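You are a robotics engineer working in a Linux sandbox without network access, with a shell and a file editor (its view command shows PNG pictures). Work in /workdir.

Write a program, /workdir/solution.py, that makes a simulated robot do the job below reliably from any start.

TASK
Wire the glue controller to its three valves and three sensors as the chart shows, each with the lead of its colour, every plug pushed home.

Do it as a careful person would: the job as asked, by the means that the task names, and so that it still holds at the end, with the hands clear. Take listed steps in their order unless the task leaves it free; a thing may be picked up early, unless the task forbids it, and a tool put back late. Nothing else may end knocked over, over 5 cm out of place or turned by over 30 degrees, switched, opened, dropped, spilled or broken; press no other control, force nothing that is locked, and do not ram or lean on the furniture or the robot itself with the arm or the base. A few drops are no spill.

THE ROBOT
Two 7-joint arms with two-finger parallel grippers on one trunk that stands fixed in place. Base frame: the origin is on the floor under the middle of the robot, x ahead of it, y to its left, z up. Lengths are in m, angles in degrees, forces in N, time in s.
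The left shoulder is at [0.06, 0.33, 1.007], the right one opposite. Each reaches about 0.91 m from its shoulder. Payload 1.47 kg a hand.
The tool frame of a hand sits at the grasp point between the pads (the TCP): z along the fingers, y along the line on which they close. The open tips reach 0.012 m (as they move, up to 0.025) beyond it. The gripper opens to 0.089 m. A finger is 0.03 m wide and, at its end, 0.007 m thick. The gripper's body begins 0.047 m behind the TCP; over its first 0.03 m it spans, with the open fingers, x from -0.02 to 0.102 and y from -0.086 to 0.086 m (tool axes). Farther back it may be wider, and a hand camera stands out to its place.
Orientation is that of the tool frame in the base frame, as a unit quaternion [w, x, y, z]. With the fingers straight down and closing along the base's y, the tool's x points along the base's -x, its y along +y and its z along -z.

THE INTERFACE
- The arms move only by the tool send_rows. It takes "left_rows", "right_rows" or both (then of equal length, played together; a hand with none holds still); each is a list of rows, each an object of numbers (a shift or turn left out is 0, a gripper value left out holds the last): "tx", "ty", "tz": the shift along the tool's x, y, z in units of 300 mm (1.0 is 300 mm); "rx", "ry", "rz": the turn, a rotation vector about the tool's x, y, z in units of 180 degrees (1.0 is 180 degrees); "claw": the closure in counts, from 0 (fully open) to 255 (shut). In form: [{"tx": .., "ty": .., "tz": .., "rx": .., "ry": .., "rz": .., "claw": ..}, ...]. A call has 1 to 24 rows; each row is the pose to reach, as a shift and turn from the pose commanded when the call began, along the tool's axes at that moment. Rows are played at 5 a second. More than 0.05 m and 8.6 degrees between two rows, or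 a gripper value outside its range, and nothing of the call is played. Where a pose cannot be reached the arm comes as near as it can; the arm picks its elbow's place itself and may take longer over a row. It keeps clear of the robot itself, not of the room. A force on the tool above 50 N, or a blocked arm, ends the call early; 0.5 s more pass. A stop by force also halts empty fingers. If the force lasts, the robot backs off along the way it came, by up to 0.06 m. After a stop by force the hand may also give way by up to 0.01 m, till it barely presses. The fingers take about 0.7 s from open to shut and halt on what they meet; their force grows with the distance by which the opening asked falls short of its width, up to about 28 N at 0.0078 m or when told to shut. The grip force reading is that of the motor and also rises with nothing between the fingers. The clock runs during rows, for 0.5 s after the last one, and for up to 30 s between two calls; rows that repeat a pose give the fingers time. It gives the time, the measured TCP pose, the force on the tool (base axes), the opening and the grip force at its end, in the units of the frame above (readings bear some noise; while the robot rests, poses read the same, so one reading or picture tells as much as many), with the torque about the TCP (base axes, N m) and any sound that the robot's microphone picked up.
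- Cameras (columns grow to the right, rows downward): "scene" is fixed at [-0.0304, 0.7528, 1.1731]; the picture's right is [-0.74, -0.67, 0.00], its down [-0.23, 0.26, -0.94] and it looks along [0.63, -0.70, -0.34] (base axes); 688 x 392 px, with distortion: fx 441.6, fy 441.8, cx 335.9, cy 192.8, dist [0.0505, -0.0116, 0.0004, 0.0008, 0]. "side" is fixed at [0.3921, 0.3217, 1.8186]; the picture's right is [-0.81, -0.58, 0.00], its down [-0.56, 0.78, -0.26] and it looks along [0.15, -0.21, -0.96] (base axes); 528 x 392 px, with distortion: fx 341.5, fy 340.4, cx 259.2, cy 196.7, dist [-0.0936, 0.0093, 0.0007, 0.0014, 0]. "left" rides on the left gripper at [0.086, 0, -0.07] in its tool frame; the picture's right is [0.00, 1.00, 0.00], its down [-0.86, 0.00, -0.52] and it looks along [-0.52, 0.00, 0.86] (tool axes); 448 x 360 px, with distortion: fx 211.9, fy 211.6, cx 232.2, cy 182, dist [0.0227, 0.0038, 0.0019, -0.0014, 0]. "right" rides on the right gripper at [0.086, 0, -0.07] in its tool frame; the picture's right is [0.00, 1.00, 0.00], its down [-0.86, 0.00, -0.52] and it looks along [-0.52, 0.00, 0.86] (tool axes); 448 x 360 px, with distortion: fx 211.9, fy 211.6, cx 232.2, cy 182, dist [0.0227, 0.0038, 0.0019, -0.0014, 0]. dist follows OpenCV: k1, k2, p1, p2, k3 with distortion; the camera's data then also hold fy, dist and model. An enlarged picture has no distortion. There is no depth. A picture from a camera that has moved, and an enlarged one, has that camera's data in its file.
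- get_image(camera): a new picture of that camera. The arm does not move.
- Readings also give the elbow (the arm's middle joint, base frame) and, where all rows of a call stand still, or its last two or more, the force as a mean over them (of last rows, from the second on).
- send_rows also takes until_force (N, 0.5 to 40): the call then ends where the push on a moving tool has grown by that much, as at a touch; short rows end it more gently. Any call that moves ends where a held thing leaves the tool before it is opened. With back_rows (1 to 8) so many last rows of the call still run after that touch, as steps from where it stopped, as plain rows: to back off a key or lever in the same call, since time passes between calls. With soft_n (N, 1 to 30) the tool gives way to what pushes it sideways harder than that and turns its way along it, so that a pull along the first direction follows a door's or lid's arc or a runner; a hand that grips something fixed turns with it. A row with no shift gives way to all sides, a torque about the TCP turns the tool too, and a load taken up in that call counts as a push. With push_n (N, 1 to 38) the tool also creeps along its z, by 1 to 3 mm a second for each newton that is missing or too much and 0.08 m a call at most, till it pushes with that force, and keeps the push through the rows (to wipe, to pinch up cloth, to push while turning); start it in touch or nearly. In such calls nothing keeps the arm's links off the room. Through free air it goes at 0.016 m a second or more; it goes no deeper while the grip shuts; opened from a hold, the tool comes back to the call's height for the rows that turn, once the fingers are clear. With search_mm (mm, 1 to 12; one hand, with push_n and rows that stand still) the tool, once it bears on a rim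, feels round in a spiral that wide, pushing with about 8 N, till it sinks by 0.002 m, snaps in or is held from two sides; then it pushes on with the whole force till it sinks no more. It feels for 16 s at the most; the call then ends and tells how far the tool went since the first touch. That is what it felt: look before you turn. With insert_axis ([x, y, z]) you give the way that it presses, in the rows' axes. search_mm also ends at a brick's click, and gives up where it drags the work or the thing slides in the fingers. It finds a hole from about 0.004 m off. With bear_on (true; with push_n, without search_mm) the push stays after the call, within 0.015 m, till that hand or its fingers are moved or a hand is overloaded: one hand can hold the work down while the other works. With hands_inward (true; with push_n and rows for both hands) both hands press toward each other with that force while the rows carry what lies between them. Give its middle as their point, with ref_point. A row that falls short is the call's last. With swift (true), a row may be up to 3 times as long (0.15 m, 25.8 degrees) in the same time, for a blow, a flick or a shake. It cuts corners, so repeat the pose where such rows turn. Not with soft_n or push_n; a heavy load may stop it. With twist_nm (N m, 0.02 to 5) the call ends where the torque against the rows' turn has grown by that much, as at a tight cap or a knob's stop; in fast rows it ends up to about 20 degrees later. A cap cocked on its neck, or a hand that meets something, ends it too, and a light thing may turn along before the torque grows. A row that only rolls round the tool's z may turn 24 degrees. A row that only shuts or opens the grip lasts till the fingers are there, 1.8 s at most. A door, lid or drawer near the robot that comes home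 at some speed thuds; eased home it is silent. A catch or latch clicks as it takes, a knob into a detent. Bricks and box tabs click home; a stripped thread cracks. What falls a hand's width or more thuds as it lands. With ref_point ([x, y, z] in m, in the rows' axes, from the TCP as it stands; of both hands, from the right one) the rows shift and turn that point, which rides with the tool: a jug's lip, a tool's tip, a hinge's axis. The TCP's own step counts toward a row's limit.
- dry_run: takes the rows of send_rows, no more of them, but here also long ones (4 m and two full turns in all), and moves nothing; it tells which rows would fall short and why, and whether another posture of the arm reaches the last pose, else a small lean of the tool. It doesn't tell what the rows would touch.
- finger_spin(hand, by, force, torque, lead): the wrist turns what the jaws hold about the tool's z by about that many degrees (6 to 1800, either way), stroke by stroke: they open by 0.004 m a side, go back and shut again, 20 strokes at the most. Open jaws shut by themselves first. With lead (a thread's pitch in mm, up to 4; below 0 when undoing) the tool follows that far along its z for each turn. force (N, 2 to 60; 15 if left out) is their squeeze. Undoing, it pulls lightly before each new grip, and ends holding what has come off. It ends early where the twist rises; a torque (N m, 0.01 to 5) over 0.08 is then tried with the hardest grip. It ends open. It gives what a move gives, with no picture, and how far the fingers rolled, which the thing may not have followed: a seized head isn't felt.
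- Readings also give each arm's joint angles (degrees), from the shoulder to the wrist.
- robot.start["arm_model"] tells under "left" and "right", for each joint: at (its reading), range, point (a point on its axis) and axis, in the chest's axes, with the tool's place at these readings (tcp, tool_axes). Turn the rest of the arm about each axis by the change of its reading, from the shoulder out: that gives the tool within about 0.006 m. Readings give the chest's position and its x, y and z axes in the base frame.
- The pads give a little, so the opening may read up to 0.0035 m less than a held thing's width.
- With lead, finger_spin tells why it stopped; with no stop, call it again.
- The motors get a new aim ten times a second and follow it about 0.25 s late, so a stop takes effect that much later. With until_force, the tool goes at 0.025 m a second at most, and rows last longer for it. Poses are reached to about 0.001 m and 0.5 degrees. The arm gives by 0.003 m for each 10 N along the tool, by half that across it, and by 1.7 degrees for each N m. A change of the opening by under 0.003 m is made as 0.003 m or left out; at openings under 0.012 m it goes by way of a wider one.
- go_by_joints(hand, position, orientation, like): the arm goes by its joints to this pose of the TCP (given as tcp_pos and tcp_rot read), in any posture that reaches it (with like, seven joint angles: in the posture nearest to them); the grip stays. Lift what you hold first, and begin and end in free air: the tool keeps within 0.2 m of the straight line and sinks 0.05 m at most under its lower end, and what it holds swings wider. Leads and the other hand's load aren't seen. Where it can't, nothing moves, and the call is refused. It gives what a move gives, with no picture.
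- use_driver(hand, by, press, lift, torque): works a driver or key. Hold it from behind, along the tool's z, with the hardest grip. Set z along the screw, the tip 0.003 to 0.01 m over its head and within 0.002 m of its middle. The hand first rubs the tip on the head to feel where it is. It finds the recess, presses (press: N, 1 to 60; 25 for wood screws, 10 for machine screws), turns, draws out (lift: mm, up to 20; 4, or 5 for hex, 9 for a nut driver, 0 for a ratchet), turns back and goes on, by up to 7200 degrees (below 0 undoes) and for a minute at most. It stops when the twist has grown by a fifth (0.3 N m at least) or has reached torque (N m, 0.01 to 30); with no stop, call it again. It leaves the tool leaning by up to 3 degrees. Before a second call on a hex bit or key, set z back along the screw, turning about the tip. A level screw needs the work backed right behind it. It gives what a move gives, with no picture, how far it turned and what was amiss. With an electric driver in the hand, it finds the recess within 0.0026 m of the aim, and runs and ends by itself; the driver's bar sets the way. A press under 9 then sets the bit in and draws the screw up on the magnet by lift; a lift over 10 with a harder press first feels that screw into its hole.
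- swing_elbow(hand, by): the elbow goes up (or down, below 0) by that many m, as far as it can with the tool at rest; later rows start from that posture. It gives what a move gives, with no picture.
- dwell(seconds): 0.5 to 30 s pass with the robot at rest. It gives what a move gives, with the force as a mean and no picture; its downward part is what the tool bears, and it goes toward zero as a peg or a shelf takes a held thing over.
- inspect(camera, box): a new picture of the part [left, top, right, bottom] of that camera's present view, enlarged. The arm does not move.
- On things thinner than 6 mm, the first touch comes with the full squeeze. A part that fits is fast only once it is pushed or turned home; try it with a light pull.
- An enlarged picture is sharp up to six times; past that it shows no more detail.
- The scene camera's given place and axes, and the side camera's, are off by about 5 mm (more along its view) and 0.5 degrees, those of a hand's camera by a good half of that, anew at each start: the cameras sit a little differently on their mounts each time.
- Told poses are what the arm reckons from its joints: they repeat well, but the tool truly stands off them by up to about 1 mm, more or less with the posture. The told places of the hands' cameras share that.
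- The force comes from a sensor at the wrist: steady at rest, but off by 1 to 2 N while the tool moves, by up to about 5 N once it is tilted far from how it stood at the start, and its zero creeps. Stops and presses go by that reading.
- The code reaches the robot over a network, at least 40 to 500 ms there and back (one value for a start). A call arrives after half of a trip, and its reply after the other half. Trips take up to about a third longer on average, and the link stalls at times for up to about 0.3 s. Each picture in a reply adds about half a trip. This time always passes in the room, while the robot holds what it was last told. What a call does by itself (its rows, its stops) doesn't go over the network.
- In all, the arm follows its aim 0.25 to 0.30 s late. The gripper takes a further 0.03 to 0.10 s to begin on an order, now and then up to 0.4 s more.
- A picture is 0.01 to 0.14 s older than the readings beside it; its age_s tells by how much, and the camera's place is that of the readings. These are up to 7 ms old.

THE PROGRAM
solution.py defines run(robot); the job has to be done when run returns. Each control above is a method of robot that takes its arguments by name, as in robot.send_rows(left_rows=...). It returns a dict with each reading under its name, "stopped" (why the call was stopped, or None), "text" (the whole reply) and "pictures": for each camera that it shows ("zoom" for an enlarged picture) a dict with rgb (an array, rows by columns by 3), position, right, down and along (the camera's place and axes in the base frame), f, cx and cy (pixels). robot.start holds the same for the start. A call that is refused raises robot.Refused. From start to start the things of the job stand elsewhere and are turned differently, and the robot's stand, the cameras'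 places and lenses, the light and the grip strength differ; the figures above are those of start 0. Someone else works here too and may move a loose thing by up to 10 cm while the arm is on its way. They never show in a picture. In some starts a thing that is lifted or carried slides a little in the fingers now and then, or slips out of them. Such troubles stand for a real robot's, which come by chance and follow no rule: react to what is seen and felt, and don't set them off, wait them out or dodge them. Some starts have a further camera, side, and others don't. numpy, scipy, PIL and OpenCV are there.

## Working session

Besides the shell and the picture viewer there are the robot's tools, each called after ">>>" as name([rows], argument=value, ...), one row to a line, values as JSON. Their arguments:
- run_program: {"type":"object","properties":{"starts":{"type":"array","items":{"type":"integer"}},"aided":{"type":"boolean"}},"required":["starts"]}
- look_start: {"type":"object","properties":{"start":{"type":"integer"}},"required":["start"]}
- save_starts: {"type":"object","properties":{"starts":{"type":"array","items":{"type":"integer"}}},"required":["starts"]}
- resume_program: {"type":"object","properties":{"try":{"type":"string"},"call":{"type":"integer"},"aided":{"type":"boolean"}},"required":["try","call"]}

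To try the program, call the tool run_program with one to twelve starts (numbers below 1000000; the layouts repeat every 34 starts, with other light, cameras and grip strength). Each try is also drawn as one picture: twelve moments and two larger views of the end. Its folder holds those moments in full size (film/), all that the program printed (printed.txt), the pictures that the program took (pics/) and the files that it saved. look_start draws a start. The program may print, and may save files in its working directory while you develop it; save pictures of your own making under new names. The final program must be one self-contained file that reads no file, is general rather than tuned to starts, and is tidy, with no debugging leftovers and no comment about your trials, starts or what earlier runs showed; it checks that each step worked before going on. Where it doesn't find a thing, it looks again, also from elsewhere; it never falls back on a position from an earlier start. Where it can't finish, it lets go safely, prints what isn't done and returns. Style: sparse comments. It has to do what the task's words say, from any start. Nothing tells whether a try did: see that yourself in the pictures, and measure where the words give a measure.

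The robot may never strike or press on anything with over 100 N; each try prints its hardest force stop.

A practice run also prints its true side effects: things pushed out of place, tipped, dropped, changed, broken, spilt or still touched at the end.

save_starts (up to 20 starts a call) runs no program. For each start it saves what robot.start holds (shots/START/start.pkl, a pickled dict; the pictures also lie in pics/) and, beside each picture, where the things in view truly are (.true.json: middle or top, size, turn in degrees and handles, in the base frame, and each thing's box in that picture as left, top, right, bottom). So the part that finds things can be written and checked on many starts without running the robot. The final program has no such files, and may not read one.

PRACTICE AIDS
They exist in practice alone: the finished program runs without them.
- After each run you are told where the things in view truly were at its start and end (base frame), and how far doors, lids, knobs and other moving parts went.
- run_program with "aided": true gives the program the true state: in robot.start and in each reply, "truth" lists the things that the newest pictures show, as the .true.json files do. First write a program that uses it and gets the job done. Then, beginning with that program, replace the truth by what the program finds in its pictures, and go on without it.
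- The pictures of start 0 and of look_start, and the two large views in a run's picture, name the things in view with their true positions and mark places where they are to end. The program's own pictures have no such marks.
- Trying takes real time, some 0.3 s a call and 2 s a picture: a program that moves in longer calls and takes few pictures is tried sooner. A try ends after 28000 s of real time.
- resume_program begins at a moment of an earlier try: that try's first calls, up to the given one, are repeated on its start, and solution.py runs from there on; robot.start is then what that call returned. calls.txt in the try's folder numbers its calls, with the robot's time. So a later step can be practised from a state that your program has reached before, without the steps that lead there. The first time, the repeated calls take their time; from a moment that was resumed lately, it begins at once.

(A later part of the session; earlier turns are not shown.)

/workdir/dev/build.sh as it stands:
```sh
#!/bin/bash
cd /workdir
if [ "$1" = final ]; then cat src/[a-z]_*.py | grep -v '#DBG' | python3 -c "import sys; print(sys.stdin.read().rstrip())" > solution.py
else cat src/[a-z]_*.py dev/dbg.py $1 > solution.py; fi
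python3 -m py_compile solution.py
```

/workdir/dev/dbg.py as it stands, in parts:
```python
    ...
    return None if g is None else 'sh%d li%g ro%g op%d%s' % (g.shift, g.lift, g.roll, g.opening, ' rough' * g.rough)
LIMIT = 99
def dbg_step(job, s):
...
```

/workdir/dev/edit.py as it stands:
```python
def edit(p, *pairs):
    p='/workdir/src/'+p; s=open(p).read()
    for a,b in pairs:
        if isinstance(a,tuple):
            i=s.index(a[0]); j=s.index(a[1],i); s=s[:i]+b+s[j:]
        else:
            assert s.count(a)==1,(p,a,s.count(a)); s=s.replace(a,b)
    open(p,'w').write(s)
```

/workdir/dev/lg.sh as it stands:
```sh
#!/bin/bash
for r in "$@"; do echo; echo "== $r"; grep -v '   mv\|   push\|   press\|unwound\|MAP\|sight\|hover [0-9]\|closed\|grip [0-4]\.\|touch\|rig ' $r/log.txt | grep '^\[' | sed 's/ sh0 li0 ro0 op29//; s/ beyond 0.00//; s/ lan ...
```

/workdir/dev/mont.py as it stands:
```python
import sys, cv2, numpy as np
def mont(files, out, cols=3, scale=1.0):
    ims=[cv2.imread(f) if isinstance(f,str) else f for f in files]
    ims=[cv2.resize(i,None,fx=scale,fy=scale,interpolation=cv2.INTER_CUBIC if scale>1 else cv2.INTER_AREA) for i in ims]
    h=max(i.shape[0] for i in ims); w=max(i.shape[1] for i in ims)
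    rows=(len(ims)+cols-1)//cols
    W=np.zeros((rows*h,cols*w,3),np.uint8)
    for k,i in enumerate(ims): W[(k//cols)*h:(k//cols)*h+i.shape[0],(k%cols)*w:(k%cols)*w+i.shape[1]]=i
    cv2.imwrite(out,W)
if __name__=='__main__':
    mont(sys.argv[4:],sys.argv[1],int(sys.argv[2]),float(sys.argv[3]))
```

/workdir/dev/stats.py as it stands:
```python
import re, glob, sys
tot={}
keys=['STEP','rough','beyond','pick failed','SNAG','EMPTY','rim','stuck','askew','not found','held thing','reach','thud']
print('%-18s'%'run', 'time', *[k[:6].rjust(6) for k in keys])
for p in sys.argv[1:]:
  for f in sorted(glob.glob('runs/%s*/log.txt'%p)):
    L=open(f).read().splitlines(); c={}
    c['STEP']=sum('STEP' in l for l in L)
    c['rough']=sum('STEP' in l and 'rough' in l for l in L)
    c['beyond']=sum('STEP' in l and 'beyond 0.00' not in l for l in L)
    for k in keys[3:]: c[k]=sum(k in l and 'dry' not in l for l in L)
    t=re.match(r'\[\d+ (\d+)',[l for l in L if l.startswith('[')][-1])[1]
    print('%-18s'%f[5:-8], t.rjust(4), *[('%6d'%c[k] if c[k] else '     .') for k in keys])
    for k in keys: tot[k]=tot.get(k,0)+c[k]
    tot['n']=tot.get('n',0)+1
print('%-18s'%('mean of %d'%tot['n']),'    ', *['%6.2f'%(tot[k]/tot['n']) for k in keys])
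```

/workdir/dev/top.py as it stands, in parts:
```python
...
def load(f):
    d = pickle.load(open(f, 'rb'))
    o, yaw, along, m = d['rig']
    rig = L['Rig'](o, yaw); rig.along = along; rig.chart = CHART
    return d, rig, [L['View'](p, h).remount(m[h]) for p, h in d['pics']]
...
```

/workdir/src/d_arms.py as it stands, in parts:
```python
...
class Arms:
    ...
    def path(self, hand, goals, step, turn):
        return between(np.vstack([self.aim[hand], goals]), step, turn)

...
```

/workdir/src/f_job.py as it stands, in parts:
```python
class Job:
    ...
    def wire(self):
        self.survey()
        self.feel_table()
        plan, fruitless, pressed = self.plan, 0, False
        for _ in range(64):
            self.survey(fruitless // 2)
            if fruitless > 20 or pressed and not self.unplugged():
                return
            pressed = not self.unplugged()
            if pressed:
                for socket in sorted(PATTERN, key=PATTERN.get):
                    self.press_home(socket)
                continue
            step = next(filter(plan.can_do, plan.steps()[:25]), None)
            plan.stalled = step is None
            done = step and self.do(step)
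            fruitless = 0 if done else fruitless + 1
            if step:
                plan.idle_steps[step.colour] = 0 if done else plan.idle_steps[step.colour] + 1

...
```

```bash
cd /workdir; grep -v -E ' mv |   push|sight|unwound' runs/034_start207/log.txt | cut -c1-170
```

```text
[8 1169] MAP gre:(93 119 -94),(11 374 141)
[13 1173] MAP gre:(93 119 -94),(11 374 142)
[14 1173] STEP green right cost 3.8 (46 170 18) sh13 li-0.5 ro0 op16 rough beyond 0.08 back -> (140 -0 90) landing (160 -240 -95)
[16 1181] grip 1.8 sh13 li-0.5 ro0 op16 rough (59 189 31)
[18 1186] pick failed [-0.0014  0.0004  0.0328  0.348   0.4196  0.2343] True
[27 1199] MAP gre:(93 119 -94),(11 373 141)
[28 1199] STEP green right cost 4.3 (46 170 18) sh13 li-0.5 ro0 op16 rough beyond 0.08 back -> (140 -0 90) landing (160 -240 -95)
[30 1206] grip 3.1 sh13 li-0.5 ro0 op12 rough (60 189 31)
[32 1210] pick failed [-0.0006  0.0001  0.0319 -0.2458  0.0695  0.0274] True
[41 1222] MAP gre:
[42 1222] STEP green right cost 2.4 (46 181 22) sh13 li-0.5 ro0 op16 rough beyond 0.11 -> (130 30 90) landing (130 -30 -90)
[44 1229] grip 5.8 sh13 li-0.5 ro0 op16 rough (59 185 29)
[49 1234] MAP gre:
[50 1234] STEP green left cost 6.9 (45 182 22) sh13 li-0.5 ro0 op16 rough beyond 0.11 -> (120 420 90) landing (140 310 -104)
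[52 1240] grip 5.8 sh13 li-0.5 ro0 op16 rough (60 183 28)
[55 1247] closed 0.0024 short 0.0002 False
[65 1282] MAP gre:(163 453 -30),(57 286 -18)
[66 1282] STEP green left cost 2.7 (163 453 -30) sh0 li0 ro0 op29 beyond 0.00 -> port 4 landing (170 -240 -98)
[70 1290] hover 0.86 [0.1633 0.4523 0.0104] [-29.3   1.3] true-est [0.5, -0.8, -0.5] tilt 0
[70 1290] grip 0.0 sh0 li0 ro0 op29 (163 452 -29)
[73 1296] closed 0.0203 short -0.0004 False
[92 1353] PUSH port 4 home
[100 1364] MAP gre:(190 -329 -114)
[101 1364] STEP green right cost -7.5 (190 -329 -114) sh0 li0 ro0 op29 beyond 0.00 -> encoder landing -
[105 1373] hover 0.97 [ 0.1911 -0.3287  0.0074] [-113.4   -0.7] true-est [0.3, 0.3, 0.4] tilt 0
[105 1373] grip 0.3 sh0 li0 ro0 op29 (191 -329 -113)
[108 1380] closed 0.0152 short 0.0002 False
[122 1409] PUSH encoder home
[130 1421] MAP 
[135 1426] MAP 
```

```bash
cd /workdir; python3 - <<'E'
import sys; sys.path.insert(0,'dev')
from edit import edit
edit('f_job.py', ("for _ in range(64):", "for _ in range(120):"), ("if fruitless > 20 or", "if fruitless > 40 or"))
E
sed -i 's/^LIMIT = 99/LIMIT = 999/' dev/dbg.py; dev/build.sh
```

```text
(no output)
```

>>> run_program(starts=[110,111,112,113,114,115,116,117,118,119,120,121], aided=true)

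```text
start 110: the program ran to its end; ended at 1371 s after 699 calls; force stops 1, the hardest at 50 N; side effects: none; picture: runs/035_start110/film.png
truly, at the start (base frame, m): red lead middle [0.577, -0.321, 0.743]; red plug middle [0.56, -0.195, 0.748], turned -92.0 degrees; red plug middle [0.61, -0.199, 0.748], turned -89.0 degrees; yellow lead middle [0.539, 0.464, 0.743]; yellow plug middle [0.461, 0.365, 0.748], turned -122.0 degrees; yellow plug middle [0.506, 0.342, 0.748], turned -120.0 degrees; blue lead middle [0.575, 0.02, 0.743]; blue plug middle [0.56, 0.146, 0.748], turned -94.0 degrees; blue plug middle [0.61, 0.141, 0.748], turned -91.0 degrees; white lead middle [0.471, -0.312, 0.743]; white plug middle [0.438, -0.19, 0.748], turned -81.0 degrees; white plug middle [0.488, -0.186, 0.748], turned -85.0 degrees; green lead middle [0.64, 0.401, 0.743]; green plug middle [0.587, 0.291, 0.748], turned -109.0 degrees; green plug middle [0.635, 0.275, 0.748], turned -109.0 degrees; black lead middle [0.398, 0.016, 0.74]
truly, at the end (base frame, m): red lead middle [0.61, 0.31, 0.786]; red plug middle [0.665, 0.44, 0.792], turned 35.0 degrees; red plug middle [0.665, 0.175, 0.792], turned -82.0 degrees; yellow lead middle [0.564, 0.25, 0.772]; yellow plug middle [0.665, 0.36, 0.792], turned -89.0 degrees; yellow plug middle [0.665, 0.133, 0.792], turned -29.0 degrees; blue lead middle [0.552, 0.187, 0.768]; blue plug middle [0.665, 0.28, 0.793], turned 174.0 degrees; blue plug middle [0.665, 0.091, 0.792], turned -152.0 degrees; white lead middle [0.553, -0.082, 0.775]; white plug middle [0.665, -0.14, 0.793], turned -38.0 degrees; white plug middle [0.665, 0.007, 0.792], turned -76.0 degrees; green lead middle [0.567, -0.088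, 0.765]; green plug middle [0.665, -0.22, 0.793], turned -16.0 degrees; green plug middle [0.665, 0.048, 0.793], turned -9.0 degrees; black lead middle [0.594, -0.166, 0.776]
All twelve plugs are home.

start 111: the program ran to its end; ended at 1273 s after 642 calls; force stops 0; side effects: none; picture: runs/035_start111/film.png
truly, at the start (base frame, m): red lead middle [0.598, -0.263, 0.745]; red plug middle [0.542, -0.158, 0.748], turned 123.0 degrees; red plug middle [0.586, -0.135, 0.748], turned -62.0 degrees; yellow lead middle [0.433, 0.422, 0.744]; yellow plug middle [0.416, 0.294, 0.748], turned -102.0 degrees; yellow plug middle [0.461, 0.302, 0.748], turned -94.0 degrees; blue lead middle [0.529, -0.066, 0.743]; blue plug middle [0.552, 0.04, 0.748], turned -101.0 degrees; blue plug middle [0.601, 0.034, 0.748], turned -116.0 degrees; white lead middle [0.494, -0.321, 0.743]; white plug middle [0.398, -0.239, 0.748], turned -47.0 degrees; white plug middle [0.437, -0.208, 0.748], turned -51.0 degrees; green lead middle [0.512, 0.384, 0.744]; green plug middle [0.546, 0.264, 0.748], turned -122.0 degrees; green plug middle [0.592, 0.284, 0.748], turned -172.0 degrees; black lead middle [0.436, -0.007, 0.743]
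truly, at the end (base frame, m): red lead middle [0.53, 0.259, 0.78]; red plug middle [0.615, 0.39, 0.792], turned 61.0 degrees; red plug middle [0.615, 0.125, 0.792], turned -88.0 degrees; yellow lead middle [0.516, 0.2, 0.79]; yellow plug middle [0.615, 0.31, 0.793], turned 35.0 degrees; yellow plug middle [0.615, 0.083, 0.792], turned -55.0 degrees; blue lead middle [0.514, 0.153, 0.766]; blue plug middle [0.615, 0.23, 0.792], turned 79.0 degrees; blue plug middle [0.615, 0.041, 0.792], turned 65.0 degrees; white lead middle [0.512, -0.12, 0.768]; white plug middle [0.615, -0.19, 0.792], turned 91.0 degrees; white plug middle [0.615, -0.043, 0.792], turned 147.0 degrees; green lead middle [0.516, -0.132, 0.771]; green plug middle [0.615, -0.27, 0.792], turned -32.0 degrees; green plug middle [0.615, -0.001, 0.792], turned 51.0 degrees; black lead middle [0.538, -0.218, 0.771]
All twelve plugs are home.

start 112: the program ran to its end; ended at 1057 s after 596 calls; force stops 0; side effects: none; picture: runs/035_start112/film.png
truly, at the start (base frame, m): red lead middle [0.48, -0.32, 0.743]; red plug middle [0.453, -0.196, 0.748], turned -87.0 degrees; red plug middle [0.495, -0.195, 0.748], turned -80.0 degrees; yellow lead middle [0.336, 0.399, 0.744]; yellow plug middle [0.354, 0.27, 0.748], turned -138.0 degrees; yellow plug middle [0.403, 0.296, 0.748], turned -72.0 degrees; blue lead middle [0.478, -0.078, 0.743]; blue plug middle [0.486, 0.048, 0.748], turned -102.0 degrees; blue plug middle [0.535, 0.035, 0.748], turned -103.0 degrees; white lead middle [0.398, -0.288, 0.743]; white plug middle [0.344, -0.173, 0.748], turned -70.0 degrees; white plug middle [0.389, -0.163, 0.748], turned -78.0 degrees; green lead middle [0.399, 0.315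, 0.743]; green plug middle [0.436, 0.195, 0.748], turned -56.0 degrees; green plug middle [0.48, 0.219, 0.748], turned -60.0 degrees; black lead middle [0.362, 0.056, 0.743]
truly, at the end (base frame, m): red lead middle [0.464, 0.25, 0.771]; red plug middle [0.565, 0.39, 0.792], turned -90.0 degrees; red plug middle [0.565, 0.125, 0.792], turned 27.0 degrees; yellow lead middle [0.466, 0.202, 0.781]; yellow plug middle [0.565, 0.31, 0.792], turned -37.0 degrees; yellow plug middle [0.565, 0.083, 0.792], turned -12.0 degrees; blue lead middle [0.472, 0.123, 0.781]; blue plug middle [0.565, 0.23, 0.792], turned 90.0 degrees; blue plug middle [0.565, 0.041, 0.792], turned 44.0 degrees; white lead middle [0.462, -0.116, 0.773]; white plug middle [0.565, -0.043, 0.793], turned 163.0 degrees; white plug middle [0.565, -0.19, 0.792], turned -85.0 degrees; green lead middle [0.467, -0.128, 0.771]; green plug middle [0.565, -0.27, 0.793], turned -91.0 degrees; green plug middle [0.565, -0.001, 0.792], turned 157.0 degrees; black lead middle [0.466, -0.218, 0.766]
All twelve plugs are home.

start 113: the program ran to its end; ended at 998 s after 584 calls; force stops 0; side effects: none; picture: runs/035_start113/film.png
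truly, at the start (base frame, m): red lead middle [0.595, -0.417, 0.743]; red plug middle [0.538, -0.307, 0.748], turned -67.0 degrees; red plug middle [0.585, -0.289, 0.748], turned -61.0 degrees; yellow lead middle [0.449, 0.253, 0.743]; yellow plug middle [0.41, 0.133, 0.748], turned -102.0 degrees; yellow plug middle [0.46, 0.127, 0.748], turned -103.0 degrees; blue lead middle [0.516, -0.229, 0.743]; blue plug middle [0.544, -0.105, 0.748], turned -113.0 degrees; blue plug middle [0.59, -0.126, 0.748], turned -110.0 degrees; white lead middle [0.38, -0.363, 0.743]; white plug middle [0.392, -0.237, 0.748], turned -102.0 degrees; white plug middle [0.44, -0.252, 0.748], turned -102.0 degrees; green lead middle [0.506, 0.164, 0.743]; green plug middle [0.472, 0.042, 0.748], turned -90.0 degrees; green plug middle [0.522, 0.04, 0.748], turned -95.0 degrees; black lead middle [0.418, -0.01, 0.743]
truly, at the end (base frame, m): red lead middle [0.514, 0.162, 0.781]; red plug middle [0.615, 0.29, 0.792], turned -5.0 degrees; red plug middle [0.615, 0.025, 0.792], turned -50.0 degrees; yellow lead middle [0.516, 0.101, 0.771]; yellow plug middle [0.615, 0.21, 0.792], turned -90.0 degrees; yellow plug middle [0.615, -0.017, 0.791], turned -142.0 degrees; blue lead middle [0.513, 0.031, 0.772]; blue plug middle [0.615, -0.059, 0.792], turned -143.0 degrees; blue plug middle [0.615, 0.13, 0.791], turned -13.0 degrees; white lead middle [0.509, -0.213, 0.782]; white plug middle [0.615, -0.143, 0.793], turned 176.0 degrees; white plug middle [0.615, -0.29, 0.793], turned -155.0 degrees; green lead middle [0.527, -0.239, 0.774]; green plug middle [0.615, -0.101, 0.792], turned -43.0 degrees; green plug middle [0.615, -0.37, 0.793], turned -26.0 degrees; black lead middle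 [0.513, -0.313, 0.78]
All twelve plugs are home.

start 114: the program ran to its end; ended at 1306 s after 664 calls; force stops 0; side effects: none; picture: runs/035_start114/film.png
truly, at the start (base frame, m): red lead middle [0.535, -0.526, 0.743]; red plug middle [0.541, -0.399, 0.748], turned -103.0 degrees; red plug middle [0.59, -0.412, 0.748], turned -99.0 degrees; yellow lead middle [0.397, 0.185, 0.743]; yellow plug middle [0.41, 0.059, 0.748], turned -78.0 degrees; yellow plug middle [0.458, 0.074, 0.748], turned -76.0 degrees; blue lead middle [0.536, -0.25, 0.743]; blue plug middle [0.52, -0.124, 0.748], turned -93.0 degrees; blue plug middle [0.57, -0.128, 0.748], turned -90.0 degrees; white lead middle [0.358, -0.459, 0.742]; white plug middle [0.4, -0.339, 0.748], turned -80.0 degrees; white plug middle [0.443, -0.365, 0.748], turned -50.0 degrees; green lead middle [0.557, 0.121, 0.743]; green plug middle [0.532, -0.002, 0.748], turned -85.0 degrees; green plug middle [0.582, -0.003, 0.748], turned -89.0 degrees; black lead middle [0.366, 0.015, 0.742]
truly, at the end (base frame, m): red lead middle [0.526, 0.095, 0.782]; red plug middle [0.615, -0.025, 0.792], turned -131.0 degrees; red plug middle [0.615, 0.24, 0.792], turned -85.0 degrees; yellow lead middle [0.512, 0.048, 0.773]; yellow plug middle [0.615, 0.16, 0.792], turned 69.0 degrees; yellow plug middle [0.615, -0.067, 0.792], turned 128.0 degrees; blue lead middle [0.519, -0.014, 0.769]; blue plug middle [0.615, -0.109, 0.792], turned -100.0 degrees; blue plug middle [0.615, 0.08, 0.792], turned 78.0 degrees; white lead middle [0.512, -0.265, 0.767]; white plug middle [0.615, -0.34, 0.792], turned -133.0 degrees; white plug middle [0.615, -0.193, 0.792], turned -160.0 degrees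; green lead middle [0.515, -0.282, 0.782]; green plug middle [0.615, -0.151, 0.792], turned -127.0 degrees; green plug middle [0.615, -0.42, 0.793], turned -90.0 degrees; black lead middle [0.522, -0.371, 0.774]
All twelve plugs are home.

start 115: the program ran to its end; ended at 1254 s after 756 calls; force stops 0; side effects: none; picture: runs/035_start115/film.png
truly, at the start (base frame, m): red lead middle [0.551, -0.374, 0.744]; red plug middle [0.575, -0.25, 0.748], turned -132.0 degrees; red plug middle [0.622, -0.269, 0.748], turned -156.0 degrees; yellow lead middle [0.429, 0.276, 0.743]; yellow plug middle [0.448, 0.151, 0.748], turned -81.0 degrees; yellow plug middle [0.494, 0.168, 0.748], turned -82.0 degrees; blue lead middle [0.647, -0.029, 0.743]; blue plug middle [0.584, 0.068, 0.748], turned -59.0 degrees; blue plug middle [0.623, 0.099, 0.748], turned -48.0 degrees; white lead middle [0.485, -0.366, 0.744]; white plug middle [0.473, -0.239, 0.748], turned -17.0 degrees; white plug middle [0.522, -0.247, 0.748], turned -118.0 degrees; green lead middle [0.592, 0.346, 0.743]; green plug middle [0.584, 0.22, 0.748], turned -77.0 degrees; green plug middle [0.634, 0.227, 0.748], turned -81.0 degrees; black lead middle [0.432, 0.095, 0.743]
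truly, at the end (base frame, m): red lead middle [0.568, 0.198, 0.772]; red plug middle [0.665, 0.075, 0.793], turned -39.0 degrees; red plug middle [0.665, 0.34, 0.792], turned 21.0 degrees; yellow lead middle [0.56, 0.148, 0.771]; yellow plug middle [0.665, 0.26, 0.793], turned -138.0 degrees; yellow plug middle [0.665, 0.033, 0.793], turned 151.0 degrees; blue lead middle [0.571, 0.097, 0.786]; blue plug middle [0.665, 0.18, 0.792], turned 139.0 degrees; blue plug middle [0.665, -0.009, 0.792], turned 89.0 degrees; white lead middle [0.545, -0.173, 0.788]; white plug middle [0.665, -0.093, 0.793], turned 166.0 degrees; white plug middle [0.665, -0.24, 0.792], turned -165.0 degrees; green lead middle [0.583, -0.193, 0.79]; green plug middle [0.665, -0.051, 0.792], turned -31.0 degrees; green plug middle [0.665, -0.32, 0.792], turned -94.0 degrees; black lead middle [0.579, -0.267, 0.805]
All twelve plugs are home.

start 116: the program ran to its end; ended at 1018 s after 584 calls; force stops 0; side effects: none; picture: runs/035_start116/film.png
truly, at the start (base frame, m): red lead middle [0.517, -0.459, 0.743]; red plug middle [0.545, -0.335, 0.748], turned -115.0 degrees; red plug middle [0.591, -0.357, 0.748], turned -117.0 degrees; yellow lead middle [0.496, 0.256, 0.743]; yellow plug middle [0.463, 0.135, 0.748], turned -99.0 degrees; yellow plug middle [0.513, 0.131, 0.748], turned -102.0 degrees; blue lead middle [0.643, -0.184, 0.743]; blue plug middle [0.605, -0.065, 0.748], turned -80.0 degrees; blue plug middle [0.655, -0.057, 0.748], turned -78.0 degrees; white lead middle [0.438, -0.449, 0.743]; white plug middle [0.426, -0.32, 0.748], turned -102.0 degrees; white plug middle [0.472, -0.332, 0.748], turned -97.0 degrees; green lead middle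 [0.546, 0.142, 0.743]; green plug middle [0.543, 0.012, 0.748], turned -43.0 degrees; green plug middle [0.587, 0.036, 0.748], turned -71.0 degrees; black lead middle [0.501, -0.026, 0.743]
truly, at the end (base frame, m): red lead middle [0.578, 0.153, 0.775]; red plug middle [0.665, 0.025, 0.792], turned -171.0 degrees; red plug middle [0.665, 0.29, 0.792], turned -162.0 degrees; yellow lead middle [0.557, 0.102, 0.773]; yellow plug middle [0.665, -0.017, 0.792], turned 36.0 degrees; yellow plug middle [0.665, 0.21, 0.793], turned -7.0 degrees; blue lead middle [0.573, 0.034, 0.77]; blue plug middle [0.665, -0.059, 0.792], turned -139.0 degrees; blue plug middle [0.665, 0.13, 0.792], turned -128.0 degrees; white lead middle [0.562, -0.215, 0.767]; white plug middle [0.665, -0.29, 0.792], turned -119.0 degrees; white plug middle [0.665, -0.143, 0.792], turned -158.0 degrees; green lead middle [0.591, -0.237, 0.769]; green plug middle [0.665, -0.101, 0.792], turned 4.0 degrees; green plug middle [0.665, -0.37, 0.793], turned 24.0 degrees; black lead middle [0.566, -0.321, 0.768]
All twelve plugs are home.

start 117: the program ran to its end; ended at 1061 s after 599 calls; force stops 0; side effects: none; picture: runs/035_start117/film.png
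truly, at the start (base frame, m): red lead middle [0.536, -0.373, 0.743]; red plug middle [0.523, -0.247, 0.748], turned -94.0 degrees; red plug middle [0.573, -0.252, 0.748], turned -90.0 degrees; yellow lead middle [0.419, 0.335, 0.743]; yellow plug middle [0.392, 0.212, 0.748], turned -96.0 degrees; yellow plug middle [0.442, 0.211, 0.748], turned 89.0 degrees; blue lead middle [0.471, -0.092, 0.743]; blue plug middle [0.53, 0.02, 0.748], turned -128.0 degrees; blue plug middle [0.569, -0.011, 0.748], turned -126.0 degrees; white lead middle [0.388, -0.35, 0.743]; white plug middle [0.4, -0.224, 0.748], turned -102.0 degrees; white plug middle [0.448, -0.239, 0.748], turned -106.0 degrees; green lead middle [0.511, 0.232, 0.743]; green plug middle [0.486, 0.108, 0.748], turned -78.0 degrees; green plug middle [0.536, 0.108, 0.748], turned -90.0 degrees; black lead middle [0.437, 0.108, 0.743]
truly, at the end (base frame, m): red lead middle [0.518, 0.205, 0.772]; red plug middle [0.615, 0.075, 0.792], turned 142.0 degrees; red plug middle [0.615, 0.34, 0.792], turned 95.0 degrees; yellow lead middle [0.53, 0.146, 0.769]; yellow plug middle [0.615, 0.26, 0.792], turned -71.0 degrees; yellow plug middle [0.615, 0.033, 0.792], turned -84.0 degrees; blue lead middle [0.52, 0.087, 0.766]; blue plug middle [0.615, -0.009, 0.792], turned -142.0 degrees; blue plug middle [0.615, 0.18, 0.792], turned 180.0 degrees; white lead middle [0.506, -0.166, 0.767]; white plug middle [0.615, -0.24, 0.792], turned 150.0 degrees; white plug middle [0.615, -0.093, 0.792], turned 135.0 degrees; green lead middle [0.545, -0.185, 0.774]; green plug middle [0.615, -0.32, 0.792], turned -90.0 degrees; green plug middle [0.615, -0.051, 0.792], turned -48.0 degrees; black lead middle [0.516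, -0.271, 0.765]
The red lead slipped out of the fingers; looking for it again.
All twelve plugs are home.

start 118: the program ran to its end; ended at 969 s after 605 calls; force stops 0; side effects: none; picture: runs/035_start118/film.png
truly, at the start (base frame, m): red lead middle [0.572, -0.457, 0.743]; red plug middle [0.56, -0.331, 0.748], turned -94.0 degrees; red plug middle [0.61, -0.336, 0.748], turned -91.0 degrees; yellow lead middle [0.477, 0.287, 0.743]; yellow plug middle [0.464, 0.162, 0.748], turned -90.0 degrees; yellow plug middle [0.514, 0.166, 0.748], turned -88.0 degrees; blue lead middle [0.536, -0.088, 0.743]; blue plug middle [0.565, 0.037, 0.748], turned -121.0 degrees; blue plug middle [0.609, 0.012, 0.748], turned -118.0 degrees; white lead middle [0.495, -0.471, 0.743]; white plug middle [0.448, -0.354, 0.748], turned -74.0 degrees; white plug middle [0.497, -0.345, 0.748], turned -79.0 degrees; green lead middle [0.623, 0.276, 0.743]; green plug middle [0.597, 0.153, 0.748], turned -85.0 degrees; green plug middle [0.647, 0.152, 0.748], turned -89.0 degrees; black lead middle [0.445, 0.029, 0.743]
truly, at the end (base frame, m): red lead middle [0.57, 0.16, 0.772]; red plug middle [0.665, 0.025, 0.792], turned 100.0 degrees; red plug middle [0.665, 0.29, 0.792], turned 90.0 degrees; yellow lead middle [0.569, 0.101, 0.771]; yellow plug middle [0.665, 0.21, 0.791], turned -90.0 degrees; yellow plug middle [0.665, -0.017, 0.792], turned 30.0 degrees; blue lead middle [0.569, 0.037, 0.769]; blue plug middle [0.665, -0.059, 0.792], turned -140.0 degrees; blue plug middle [0.665, 0.13, 0.792], turned 174.0 degrees; white lead middle [0.559, -0.218, 0.769]; white plug middle [0.665, -0.29, 0.792], turned -77.0 degrees; white plug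 middle [0.665, -0.143, 0.792], turned -177.0 degrees; green lead middle [0.591, -0.234, 0.773]; green plug middle [0.665, -0.101, 0.792], turned 59.0 degrees; green plug middle [0.665, -0.37, 0.792], turned -146.0 degrees; black lead middle [0.565, -0.31, 0.77]
All twelve plugs are home.

start 119: the program ran to its end; ended at 968 s after 583 calls; force stops 0; side effects: none; picture: runs/035_start119/film.png
truly, at the start (base frame, m): red lead middle [0.558, -0.441, 0.744]; red plug middle [0.567, -0.315, 0.748], turned 74.0 degrees; red plug middle [0.615, -0.327, 0.748], turned -10.0 degrees; yellow lead middle [0.527, 0.188, 0.744]; yellow plug middle [0.452, 0.084, 0.748], turned -68.0 degrees; yellow plug middle [0.498, 0.068, 0.748], turned -112.0 degrees; blue lead middle [0.587, -0.21, 0.743]; blue plug middle [0.571, -0.085, 0.748], turned -92.0 degrees; blue plug middle [0.621, -0.088, 0.748], turned -92.0 degrees; white lead middle [0.53, -0.507, 0.743]; white plug middle [0.467, -0.397, 0.748], turned -75.0 degrees; white plug middle [0.516, -0.382, 0.748], turned -35.0 degrees; green lead middle [0.565, 0.192, 0.745]; green plug middle [0.599, 0.068, 0.748], turned 29.0 degrees; green plug middle [0.645, 0.097, 0.748], turned -52.0 degrees; black lead middle [0.483, -0.062, 0.743]
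truly, at the end (base frame, m): red lead middle [0.566, 0.102, 0.768]; red plug middle [0.665, 0.24, 0.792], turned -90.0 degrees; red plug middle [0.665, -0.025, 0.792], turned 116.0 degrees; yellow lead middle [0.613, 0.084, 0.782]; yellow plug middle [0.665, -0.067, 0.792], turned -90.0 degrees; yellow plug middle [0.665, 0.16, 0.792], turned -90.0 degrees; blue lead middle [0.558, -0.011, 0.778]; blue plug middle [0.665, -0.109, 0.792], turned 115.0 degrees; blue plug middle [0.665, 0.08, 0.792], turned 90.0 degrees; white lead middle [0.56, -0.271, 0.769]; white plug middle [0.665, -0.34, 0.792], turned -173.0 degrees; white plug middle [0.665, -0.193, 0.792], turned -138.0 degrees; green lead middle [0.595, -0.285, 0.784]; green plug middle [0.665, -0.151, 0.792], turned -82.0 degrees; green plug middle [0.665, -0.42, 0.791], turned -125.0 degrees; black lead middle [0.567, -0.361, 0.766]
All twelve plugs are home.

start 120: the program ran to its end; ended at 1031 s after 580 calls; force stops 0; side effects: none; picture: runs/035_start120/film.png
truly, at the start (base frame, m): red lead middle [0.511, -0.357, 0.743]; red plug middle [0.568, -0.243, 0.748], turned -121.0 degrees; red plug middle [0.607, -0.275, 0.748], turned -123.0 degrees; yellow lead middle [0.444, 0.355, 0.743]; yellow plug middle [0.434, 0.229, 0.748], turned -88.0 degrees; yellow plug middle [0.484, 0.235, 0.748], turned -86.0 degrees; blue lead middle [0.635, -0.016, 0.743]; blue plug middle [0.597, 0.105, 0.748], turned -83.0 degrees; blue plug middle [0.647, 0.11, 0.748], turned -80.0 degrees; white lead middle [0.45, -0.412, 0.744]; white plug middle [0.455, -0.285, 0.748], turned -44.0 degrees; white plug middle [0.504, -0.298, 0.748], turned -105.0 degrees; green lead middle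 [0.645, 0.307, 0.743]; green plug middle [0.58, 0.207, 0.748], turned -118.0 degrees; green plug middle [0.622, 0.18, 0.748], turned -127.0 degrees; black lead middle [0.491, 0.014, 0.743]
truly, at the end (base frame, m): red lead middle [0.572, 0.206, 0.775]; red plug middle [0.665, 0.075, 0.792], turned 140.0 degrees; red plug middle [0.665, 0.34, 0.792], turned -54.0 degrees; yellow lead middle [0.562, 0.15, 0.768]; yellow plug middle [0.665, 0.26, 0.791], turned 21.0 degrees; yellow plug middle [0.665, 0.033, 0.792], turned 13.0 degrees; blue lead middle [0.553, 0.088, 0.765]; blue plug middle [0.665, 0.18, 0.792], turned 151.0 degrees; blue plug middle [0.665, -0.009, 0.792], turned -70.0 degrees; white lead middle [0.567, -0.191, 0.779]; white plug middle [0.665, -0.24, 0.792], turned -90.0 degrees; white plug middle [0.665, -0.093, 0.792], turned 179.0 degrees; green lead middle [0.583, -0.192, 0.769]; green plug middle [0.665, -0.051, 0.792], turned 69.0 degrees; green plug middle [0.665, -0.32, 0.791], turned 90.0 degrees; black lead middle [0.562, -0.26, 0.784]
All twelve plugs are home.

start 121: the program ran to its end; ended at 1103 s after 598 calls; force stops 0; side effects: none; picture: runs/035_start121/film.png
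truly, at the start (base frame, m): red lead middle [0.64, -0.405, 0.743]; red plug middle [0.578, -0.294, 0.748], turned -71.0 degrees; red plug middle [0.626, -0.279, 0.748], turned -67.0 degrees; yellow lead middle [0.504, 0.276, 0.743]; yellow plug middle [0.444, 0.165, 0.748], turned -112.0 degrees; yellow plug middle [0.492, 0.151, 0.748], turned -110.0 degrees; blue lead middle [0.608, -0.135, 0.743]; blue plug middle [0.577, -0.013, 0.748], turned -87.0 degrees; blue plug middle [0.627, -0.01, 0.748], turned -84.0 degrees; white lead middle [0.483, -0.44, 0.743]; white plug middle [0.465, -0.315, 0.748], turned -88.0 degrees; white plug middle [0.515, -0.318, 0.748], turned -92.0 degrees; green lead middle [0.616, 0.272, 0.743]; green plug middle [0.595, 0.147, 0.748], turned -83.0 degrees; green plug middle [0.645, 0.149, 0.748], turned -87.0 degrees; black lead middle [0.521, -0.075, 0.743]
truly, at the end (base frame, m): red lead middle [0.575, 0.158, 0.774]; red plug middle [0.665, 0.025, 0.792], turned -145.0 degrees; red plug middle [0.665, 0.29, 0.793], turned -176.0 degrees; yellow lead middle [0.559, 0.092, 0.781]; yellow plug middle [0.665, 0.21, 0.793], turned -4.0 degrees; yellow plug middle [0.665, -0.017, 0.792], turned 88.0 degrees; blue lead middle [0.603, 0.022, 0.782]; blue plug middle [0.665, -0.058, 0.791], turned -26.0 degrees; blue plug middle [0.665, 0.13, 0.793], turned -144.0 degrees; white lead middle [0.552, -0.207, 0.776]; white plug middle [0.665, -0.29, 0.793], turned -168.0 degrees; white plug middle [0.665, -0.143, 0.792], turned -89.0 degrees; green lead middle [0.591, -0.234, 0.77]; green plug middle [0.665, -0.101, 0.792], turned 63.0 degrees; green plug middle [0.665, -0.37, 0.792], turned -15.0 degrees; black lead middle [0.566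, -0.318, 0.765]
All twelve plugs are home.
```

```bash
cd /workdir; python3 dev/stats.py 035 | tail -14; n=$(grep -n "stopped in" runs/035_start110/log.txt | grep -v "changed by as much" | head -1 | cut -d: -f1); sed -n "$((n-22)),$((n+8))p" runs/035_start110/log.txt | cut -c1-260
```

```text
run                time   STEP  rough beyond pick f   SNAG  EMPTY    rim  stuck  askew not fo held t  reach   thud
035_start110       1369     21      7      2      7      .      .      .      .      .      .      .      .      .
035_start111       1271     16      2      .      .      .      .      1      .      1      1      .      .      .
035_start112       1056     14      1      1      .      .      .      .      .      .      .      .      .      .
035_start113        997     13      1      .      .      .      .      .      .      .      .      .      .      .
035_start114       1305     19      4      3      1      .      .      .      .      .      .      .      .      .
035_start115       1253     26      4      1      1      2      .      .      .      .      .      .      .      .
035_start116       1017     13      1      .      .      .      .      .      .      .      .      .      .      .
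035_start117       1060     15      1      1      .      .      .      .      .      .      .      1      .      .
035_start118        969     15      2      1      .      .      .      .      .      .      1      .      .      .
035_start119        968     13      .      .      .      1      .      .      .      .      .      .      .      .
035_start120       1030     14      1      .      .      .      .      .      .      .      .      .      .      .
035_start121       1102     15      .      .      1      .      .      .      .      .      .      1      .      .
mean of 12               16.17   2.00   0.75   0.83   0.25   0.00   0.08   0.00   0.08   0.17   0.17   0.00   0.00
[214 467]    mv l [0.3, 0.53, 1.07, -0.0, 20.0, 0.0] err [2.0, 0.2, 0.5, -0.0, -0.3, -0.1] F [0.1, -0.5, 0.0] w 0.0288 [-1, -56, -32, 141, -19, 72, -21]  
[216 469]    mv r [0.584, -0.214, 0.845, -55.243, 30.0, 0.0] err  F [-0.5, 0.8, 0.5] w 0.0288 [-2, 21, 26, 116, -53, 51, 114]  
[216 469]    mv l [0.3, 0.53, 1.07, 0.0, 20.0, 0.0] err  F [0.3, -0.3, -0.1] w 0.0288 [-1, -56, -32, 142, -19, 72, -21]  
[217 469] hover 0.83 [ 0.0598 -0.3424  0.0104] [-55.1   0.8] true-est [1.6, 0.0, -2.7] tilt 0
[217 469] grip 0.3 sh0 li0 ro0 op22 (60 -343 -55)
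[218 472]    mv r [0.614, -0.262, 0.816, -55.145, 30.0, 0.0] err  F [-0.4, 1.2, 0.9] w 0.0216 [-4, 26, 21, 114, -57, 46, 112]  
[219 475]    mv r [0.614, -0.262, 0.771, -55.145, 30.0, 0.0] err [0.7, -0.2, 8.4, -0.1, 0.1, -0.1] F [-0.2, 0.8, 2.6] w 0.0216 [-2, 31, 18, 113, -62, 43, 117] stopped in row 10 (right hand): the force on the tool changed by as much as was asked; the 
[219 475] pick failed [ 0.0007 -0.0002  0.0084 -0.1232  0.1115 -0.0614] True
[220 476]    mv r [0.615, -0.262, 0.779, -55.268, 30.111, -0.061] err  F [0.8, 0.9, 3.1] w 0.0256 [-2, 31, 18, 114, -62, 43, 117]  
[221 477]    mv r [0.614, -0.262, 0.831, -55.145, 30.0, 0.0] err  F [-0.5, 1.0, 0.4] w 0.0256 [-4, 24, 21, 114, -55, 46, 111]  
[222 480]    mv l [0.436, 0.33, 1.04, -0.022, 22.0, 0.0] err  F [0.2, -0.3, -0.4] w 0.0884 [10, -37, -8, 145, -8, 51, 6]  
[222 480]    mv r [0.436, -0.19, 1.04, -0.022, 22.0, 0.0] err  F [-0.6, 0.5, 0.3] w 0.0888 [9, -32, 13, 141, -1, 50, 22]  
[226 480] MAP yel:(219 295 -117),(174 273 -117) blu:(121 76 87),(71 73 86) gre:(46 204 -110),(78 224 -97) whi:(58 -343 -54)
[227 480] STEP white right cost -5.8 (58 -343 -54) sh0 li3.8 ro0 op24 beyond 0.00 -> photo eye landing -
[228 486]    mv r [0.534, -0.251, 0.845, -54.163, 30.0, 0.0] err  F [-0.3, 1.1, 0.8] w 0.0288 [-19, 12, 38, 131, -55, 45, 114]  
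[228 486]    mv l [0.3, 0.53, 1.07, 0.0, 20.0, 0.0] err  F [0.3, -0.9, -0.2] w 0.0292 [-2, -56, -32, 142, -18, 72, -22]  
[230 488]    mv r [0.583, -0.215, 0.845, -54.475, 30.0, 0.0] err  F [-0.7, 1.3, 0.4] w 0.0288 [-12, 23, 37, 117, -58, 53, 116]  
[230 488]    mv l [0.3, 0.53, 1.07, 0.0, 20.0, 0.0] err  F [0.0, -0.3, -0.6] w 0.0292 [-2, -56, -32, 142, -18, 72, -22]  
[231 488] hover 0.96 [ 0.0594 -0.3427  0.0086] [-54.7   0.9] true-est [1.2, 0.4, -1.0] tilt 2
[231 488] grip 2.5 sh0 li3.8 ro0 op24 (59 -343 -55)
[232 490]    mv r [0.614, -0.262, 0.82, -54.725, 30.0, 0.0] err  F [-0.5, 1.5, 1.2] w 0.0240 [-16, 28, 34, 114, -63, 50, 114]  
[233 493]    mv r [0.614, -0.262, 0.775, -54.725, 30.0, 0.0] err  F [-0.1, 1.0, 3.1] w 0.0236 [-13, 34, 31, 113, -69, 48, 120]  
[234 495]    mv r [0.614, -0.262, 0.775, -54.725, 30.0, 0.0] err [0.0, 1.3, 1.7, 0.4, 0.3, 0.1] F [1.5, 0.8, 3.6] w 0.0252 [-13, 34, 31, 113, -69, 48, 120] stopped in row 1 (right hand): the force on the tool passed its limit at 50 N (the reading 
[234 495] closed 0.0252 short -0.0001 False
[234 495] pick failed [-0.0007  0.0002 -0.0001  0.2775 -0.0385  0.0341] False
[235 496]    mv r [0.614, -0.261, 0.776, -54.334, 30.321, 0.061] err  F [1.4, 0.6, 3.1] w 0.0288 [-13, 34, 30, 113, -69, 48, 120]  
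[236 498]    mv r [0.614, -0.262, 0.835, -54.725, 30.0, 0.0] err  F [-1.0, 0.9, 0.6] w 0.0288 [-15, 26, 34, 114, -60, 50, 112]  
[237 501]    mv l [0.471, 0.26, 1.04, -0.022, 22.0, 0.0] err  F [0.1, -0.3, -0.6] w 0.0888 [11, -28, 0, 139, -5, 48, 14]  
[237 501]    mv r [0.471, -0.12, 1.04, -0.022, 22.0, 0.0] err  F [-0.5, 1.1, 0.8] w 0.0888 [-7, -21, 34, 129, 3, 49, 26]  
[238 503]    unwound right [15.4, -17.8, 14.6, 129.1, -8.6, 49.5, 34.7] [ 0.0003 -0.0005  0.0004 -0.1121 -0.099  -0.0907] None
[242 503] MAP yel:(174 272 -118),(218 295 -117) blu:(120 75 84),(71 72 86) gre:(46 204 -111),(78 224 -98) whi:(51 -351 -55)
```

```bash
cd /workdir; grep -E "^\[234 " runs/035_start110/log.txt | head -1 | cut -c150-500; dev/lg.sh runs/035_start110 | sed -n 9,30p | cut -c1-140; python3 - <<'E'
import sys,glob; sys.path.insert(0,'dev')
from top import load
from mont import mont
import numpy as np
ims=[]
for f in sorted(glob.glob('runs/035_start110/*_hover.pkl')):
    n=int(f.split('/')[-1][:3])
    if 210<n<300:
        d,rig,v=load(f); ims.append(np.ascontiguousarray(v[0].rgb[...,::-1].astype(np.uint8))); print(n,end=' ')
mont(ims[:3],'/tmp/a.png',3)
E
```

```text
, 120] stopped in row 1 (right hand): the force on the tool passed its limit at 50 N (the reading 
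[164 363] green left 1.1 (46 204 -112) sh0 li7.2 ro26 op22 rough -> (140 180 60) landing (180 -50 -97)
[170 379] pick failed [-0.0028  0.0011  0.006  -0.0284 -0.1878  0.1634] True
[178 386] white right 1.6 (194 -257 93) -> port 5 landing (130 -370 -88) +
[213 460] white right -8.5 (58 -343 -54) -> photo eye
[219 475] pick failed [ 0.0007 -0.0002  0.0084 -0.1232  0.1115 -0.0614] True
[227 480] white right -5.8 (58 -343 -54) sh0 li3.8 ro0 op24 -> photo eye
[234 495] pick failed [-0.0007  0.0002 -0.0001  0.2775 -0.0385  0.0341] False
[243 503] white right -1.2 (51 -351 -55) sh10 li3.8 ro0 op22 rough -> (150 -350 -109)
[249 517] pick failed [ 0.0005  0.0003  0.0217 -0.0026  0.2231 -0.0564] True
[257 524] white right 0.3 (52 -351 -55) sh10 li3.8 ro0 op22 rough -> (150 -350 -109)
[263 537] pick failed [-0.0015  0.0023  0.0187 -0.0087 -0.1598  0.0926] True
[271 542] white right 1.7 (52 -348 -50) sh10 li3.8 ro0 op22 rough -> (140 -360 -107)
[275 550] grip 5.5 sh10 li3.8 ro0 op22 rough (53 -349 -54)
[277 555] pick failed [ 0.0004 -0.0007  0.0218  0.1829 -0.0506 -0.1381] True
[285 560] green left 2.7 (56 213 -109) sh0 li4.4 ro15 op22 rough -> (150 180 90) landing (180 -60 -98)
[289 569] grip 5.0 sh0 li7.2 ro26 op22 rough (46 205 -108)
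[291 575] pick failed [-0.0004  0.0008  0.0057 -0.2007  0.2591 -0.0291] True
[299 582] white left 0.8 (150 -234 -49) sh13 li-0.5 ro0 op16 rough beyond 0.15 -> (180 -10 90)
[316 632] white right -4.5 (186 23 99) -> photo eye +
[346 691] green left 2.9 (75 270 -90) sh13 li-0.5 ro0 op16 rough beyond 0.05 -> (140 180 60) landing (180 -40 -97)
[365 746] blue left 1.5 (121 76 85) -> valve C landing (120 -10 -85) +
[400 824] blue left -8.0 (122 4 -63) -> port 3 +
217 231 247 261 275 289 
```

View /tmp/a.png

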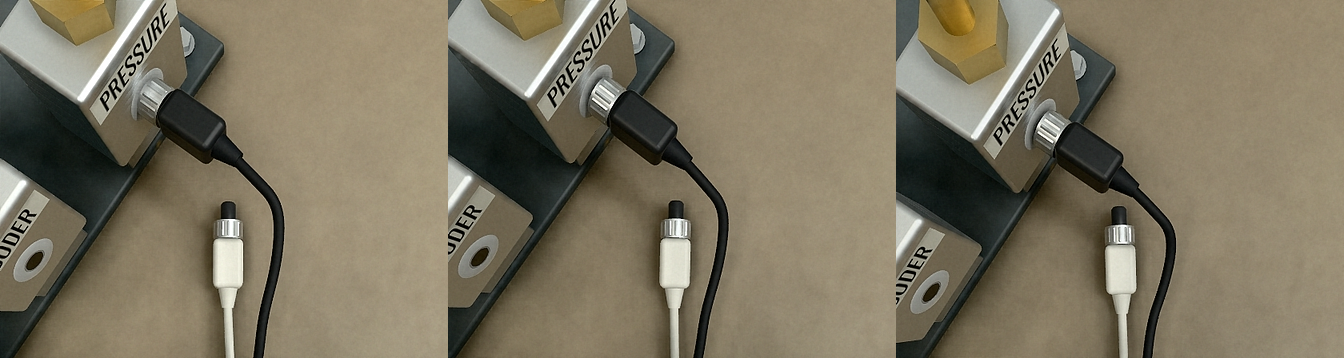

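```bash
cd /workdir; dev/build.sh final; diff solution.py old/v9/solution_final.py; mkdir -p old/v10; cp src/*.py old/v10; cp solution.py old/v10/solution_final.py
```

```text
1296c1296
<         for _ in range(120):
---
>         for _ in range(64):
1298c1298
<             if fruitless > 40 or pressed and not self.unplugged():
---
>             if fruitless > 20 or pressed and not self.unplugged():
```

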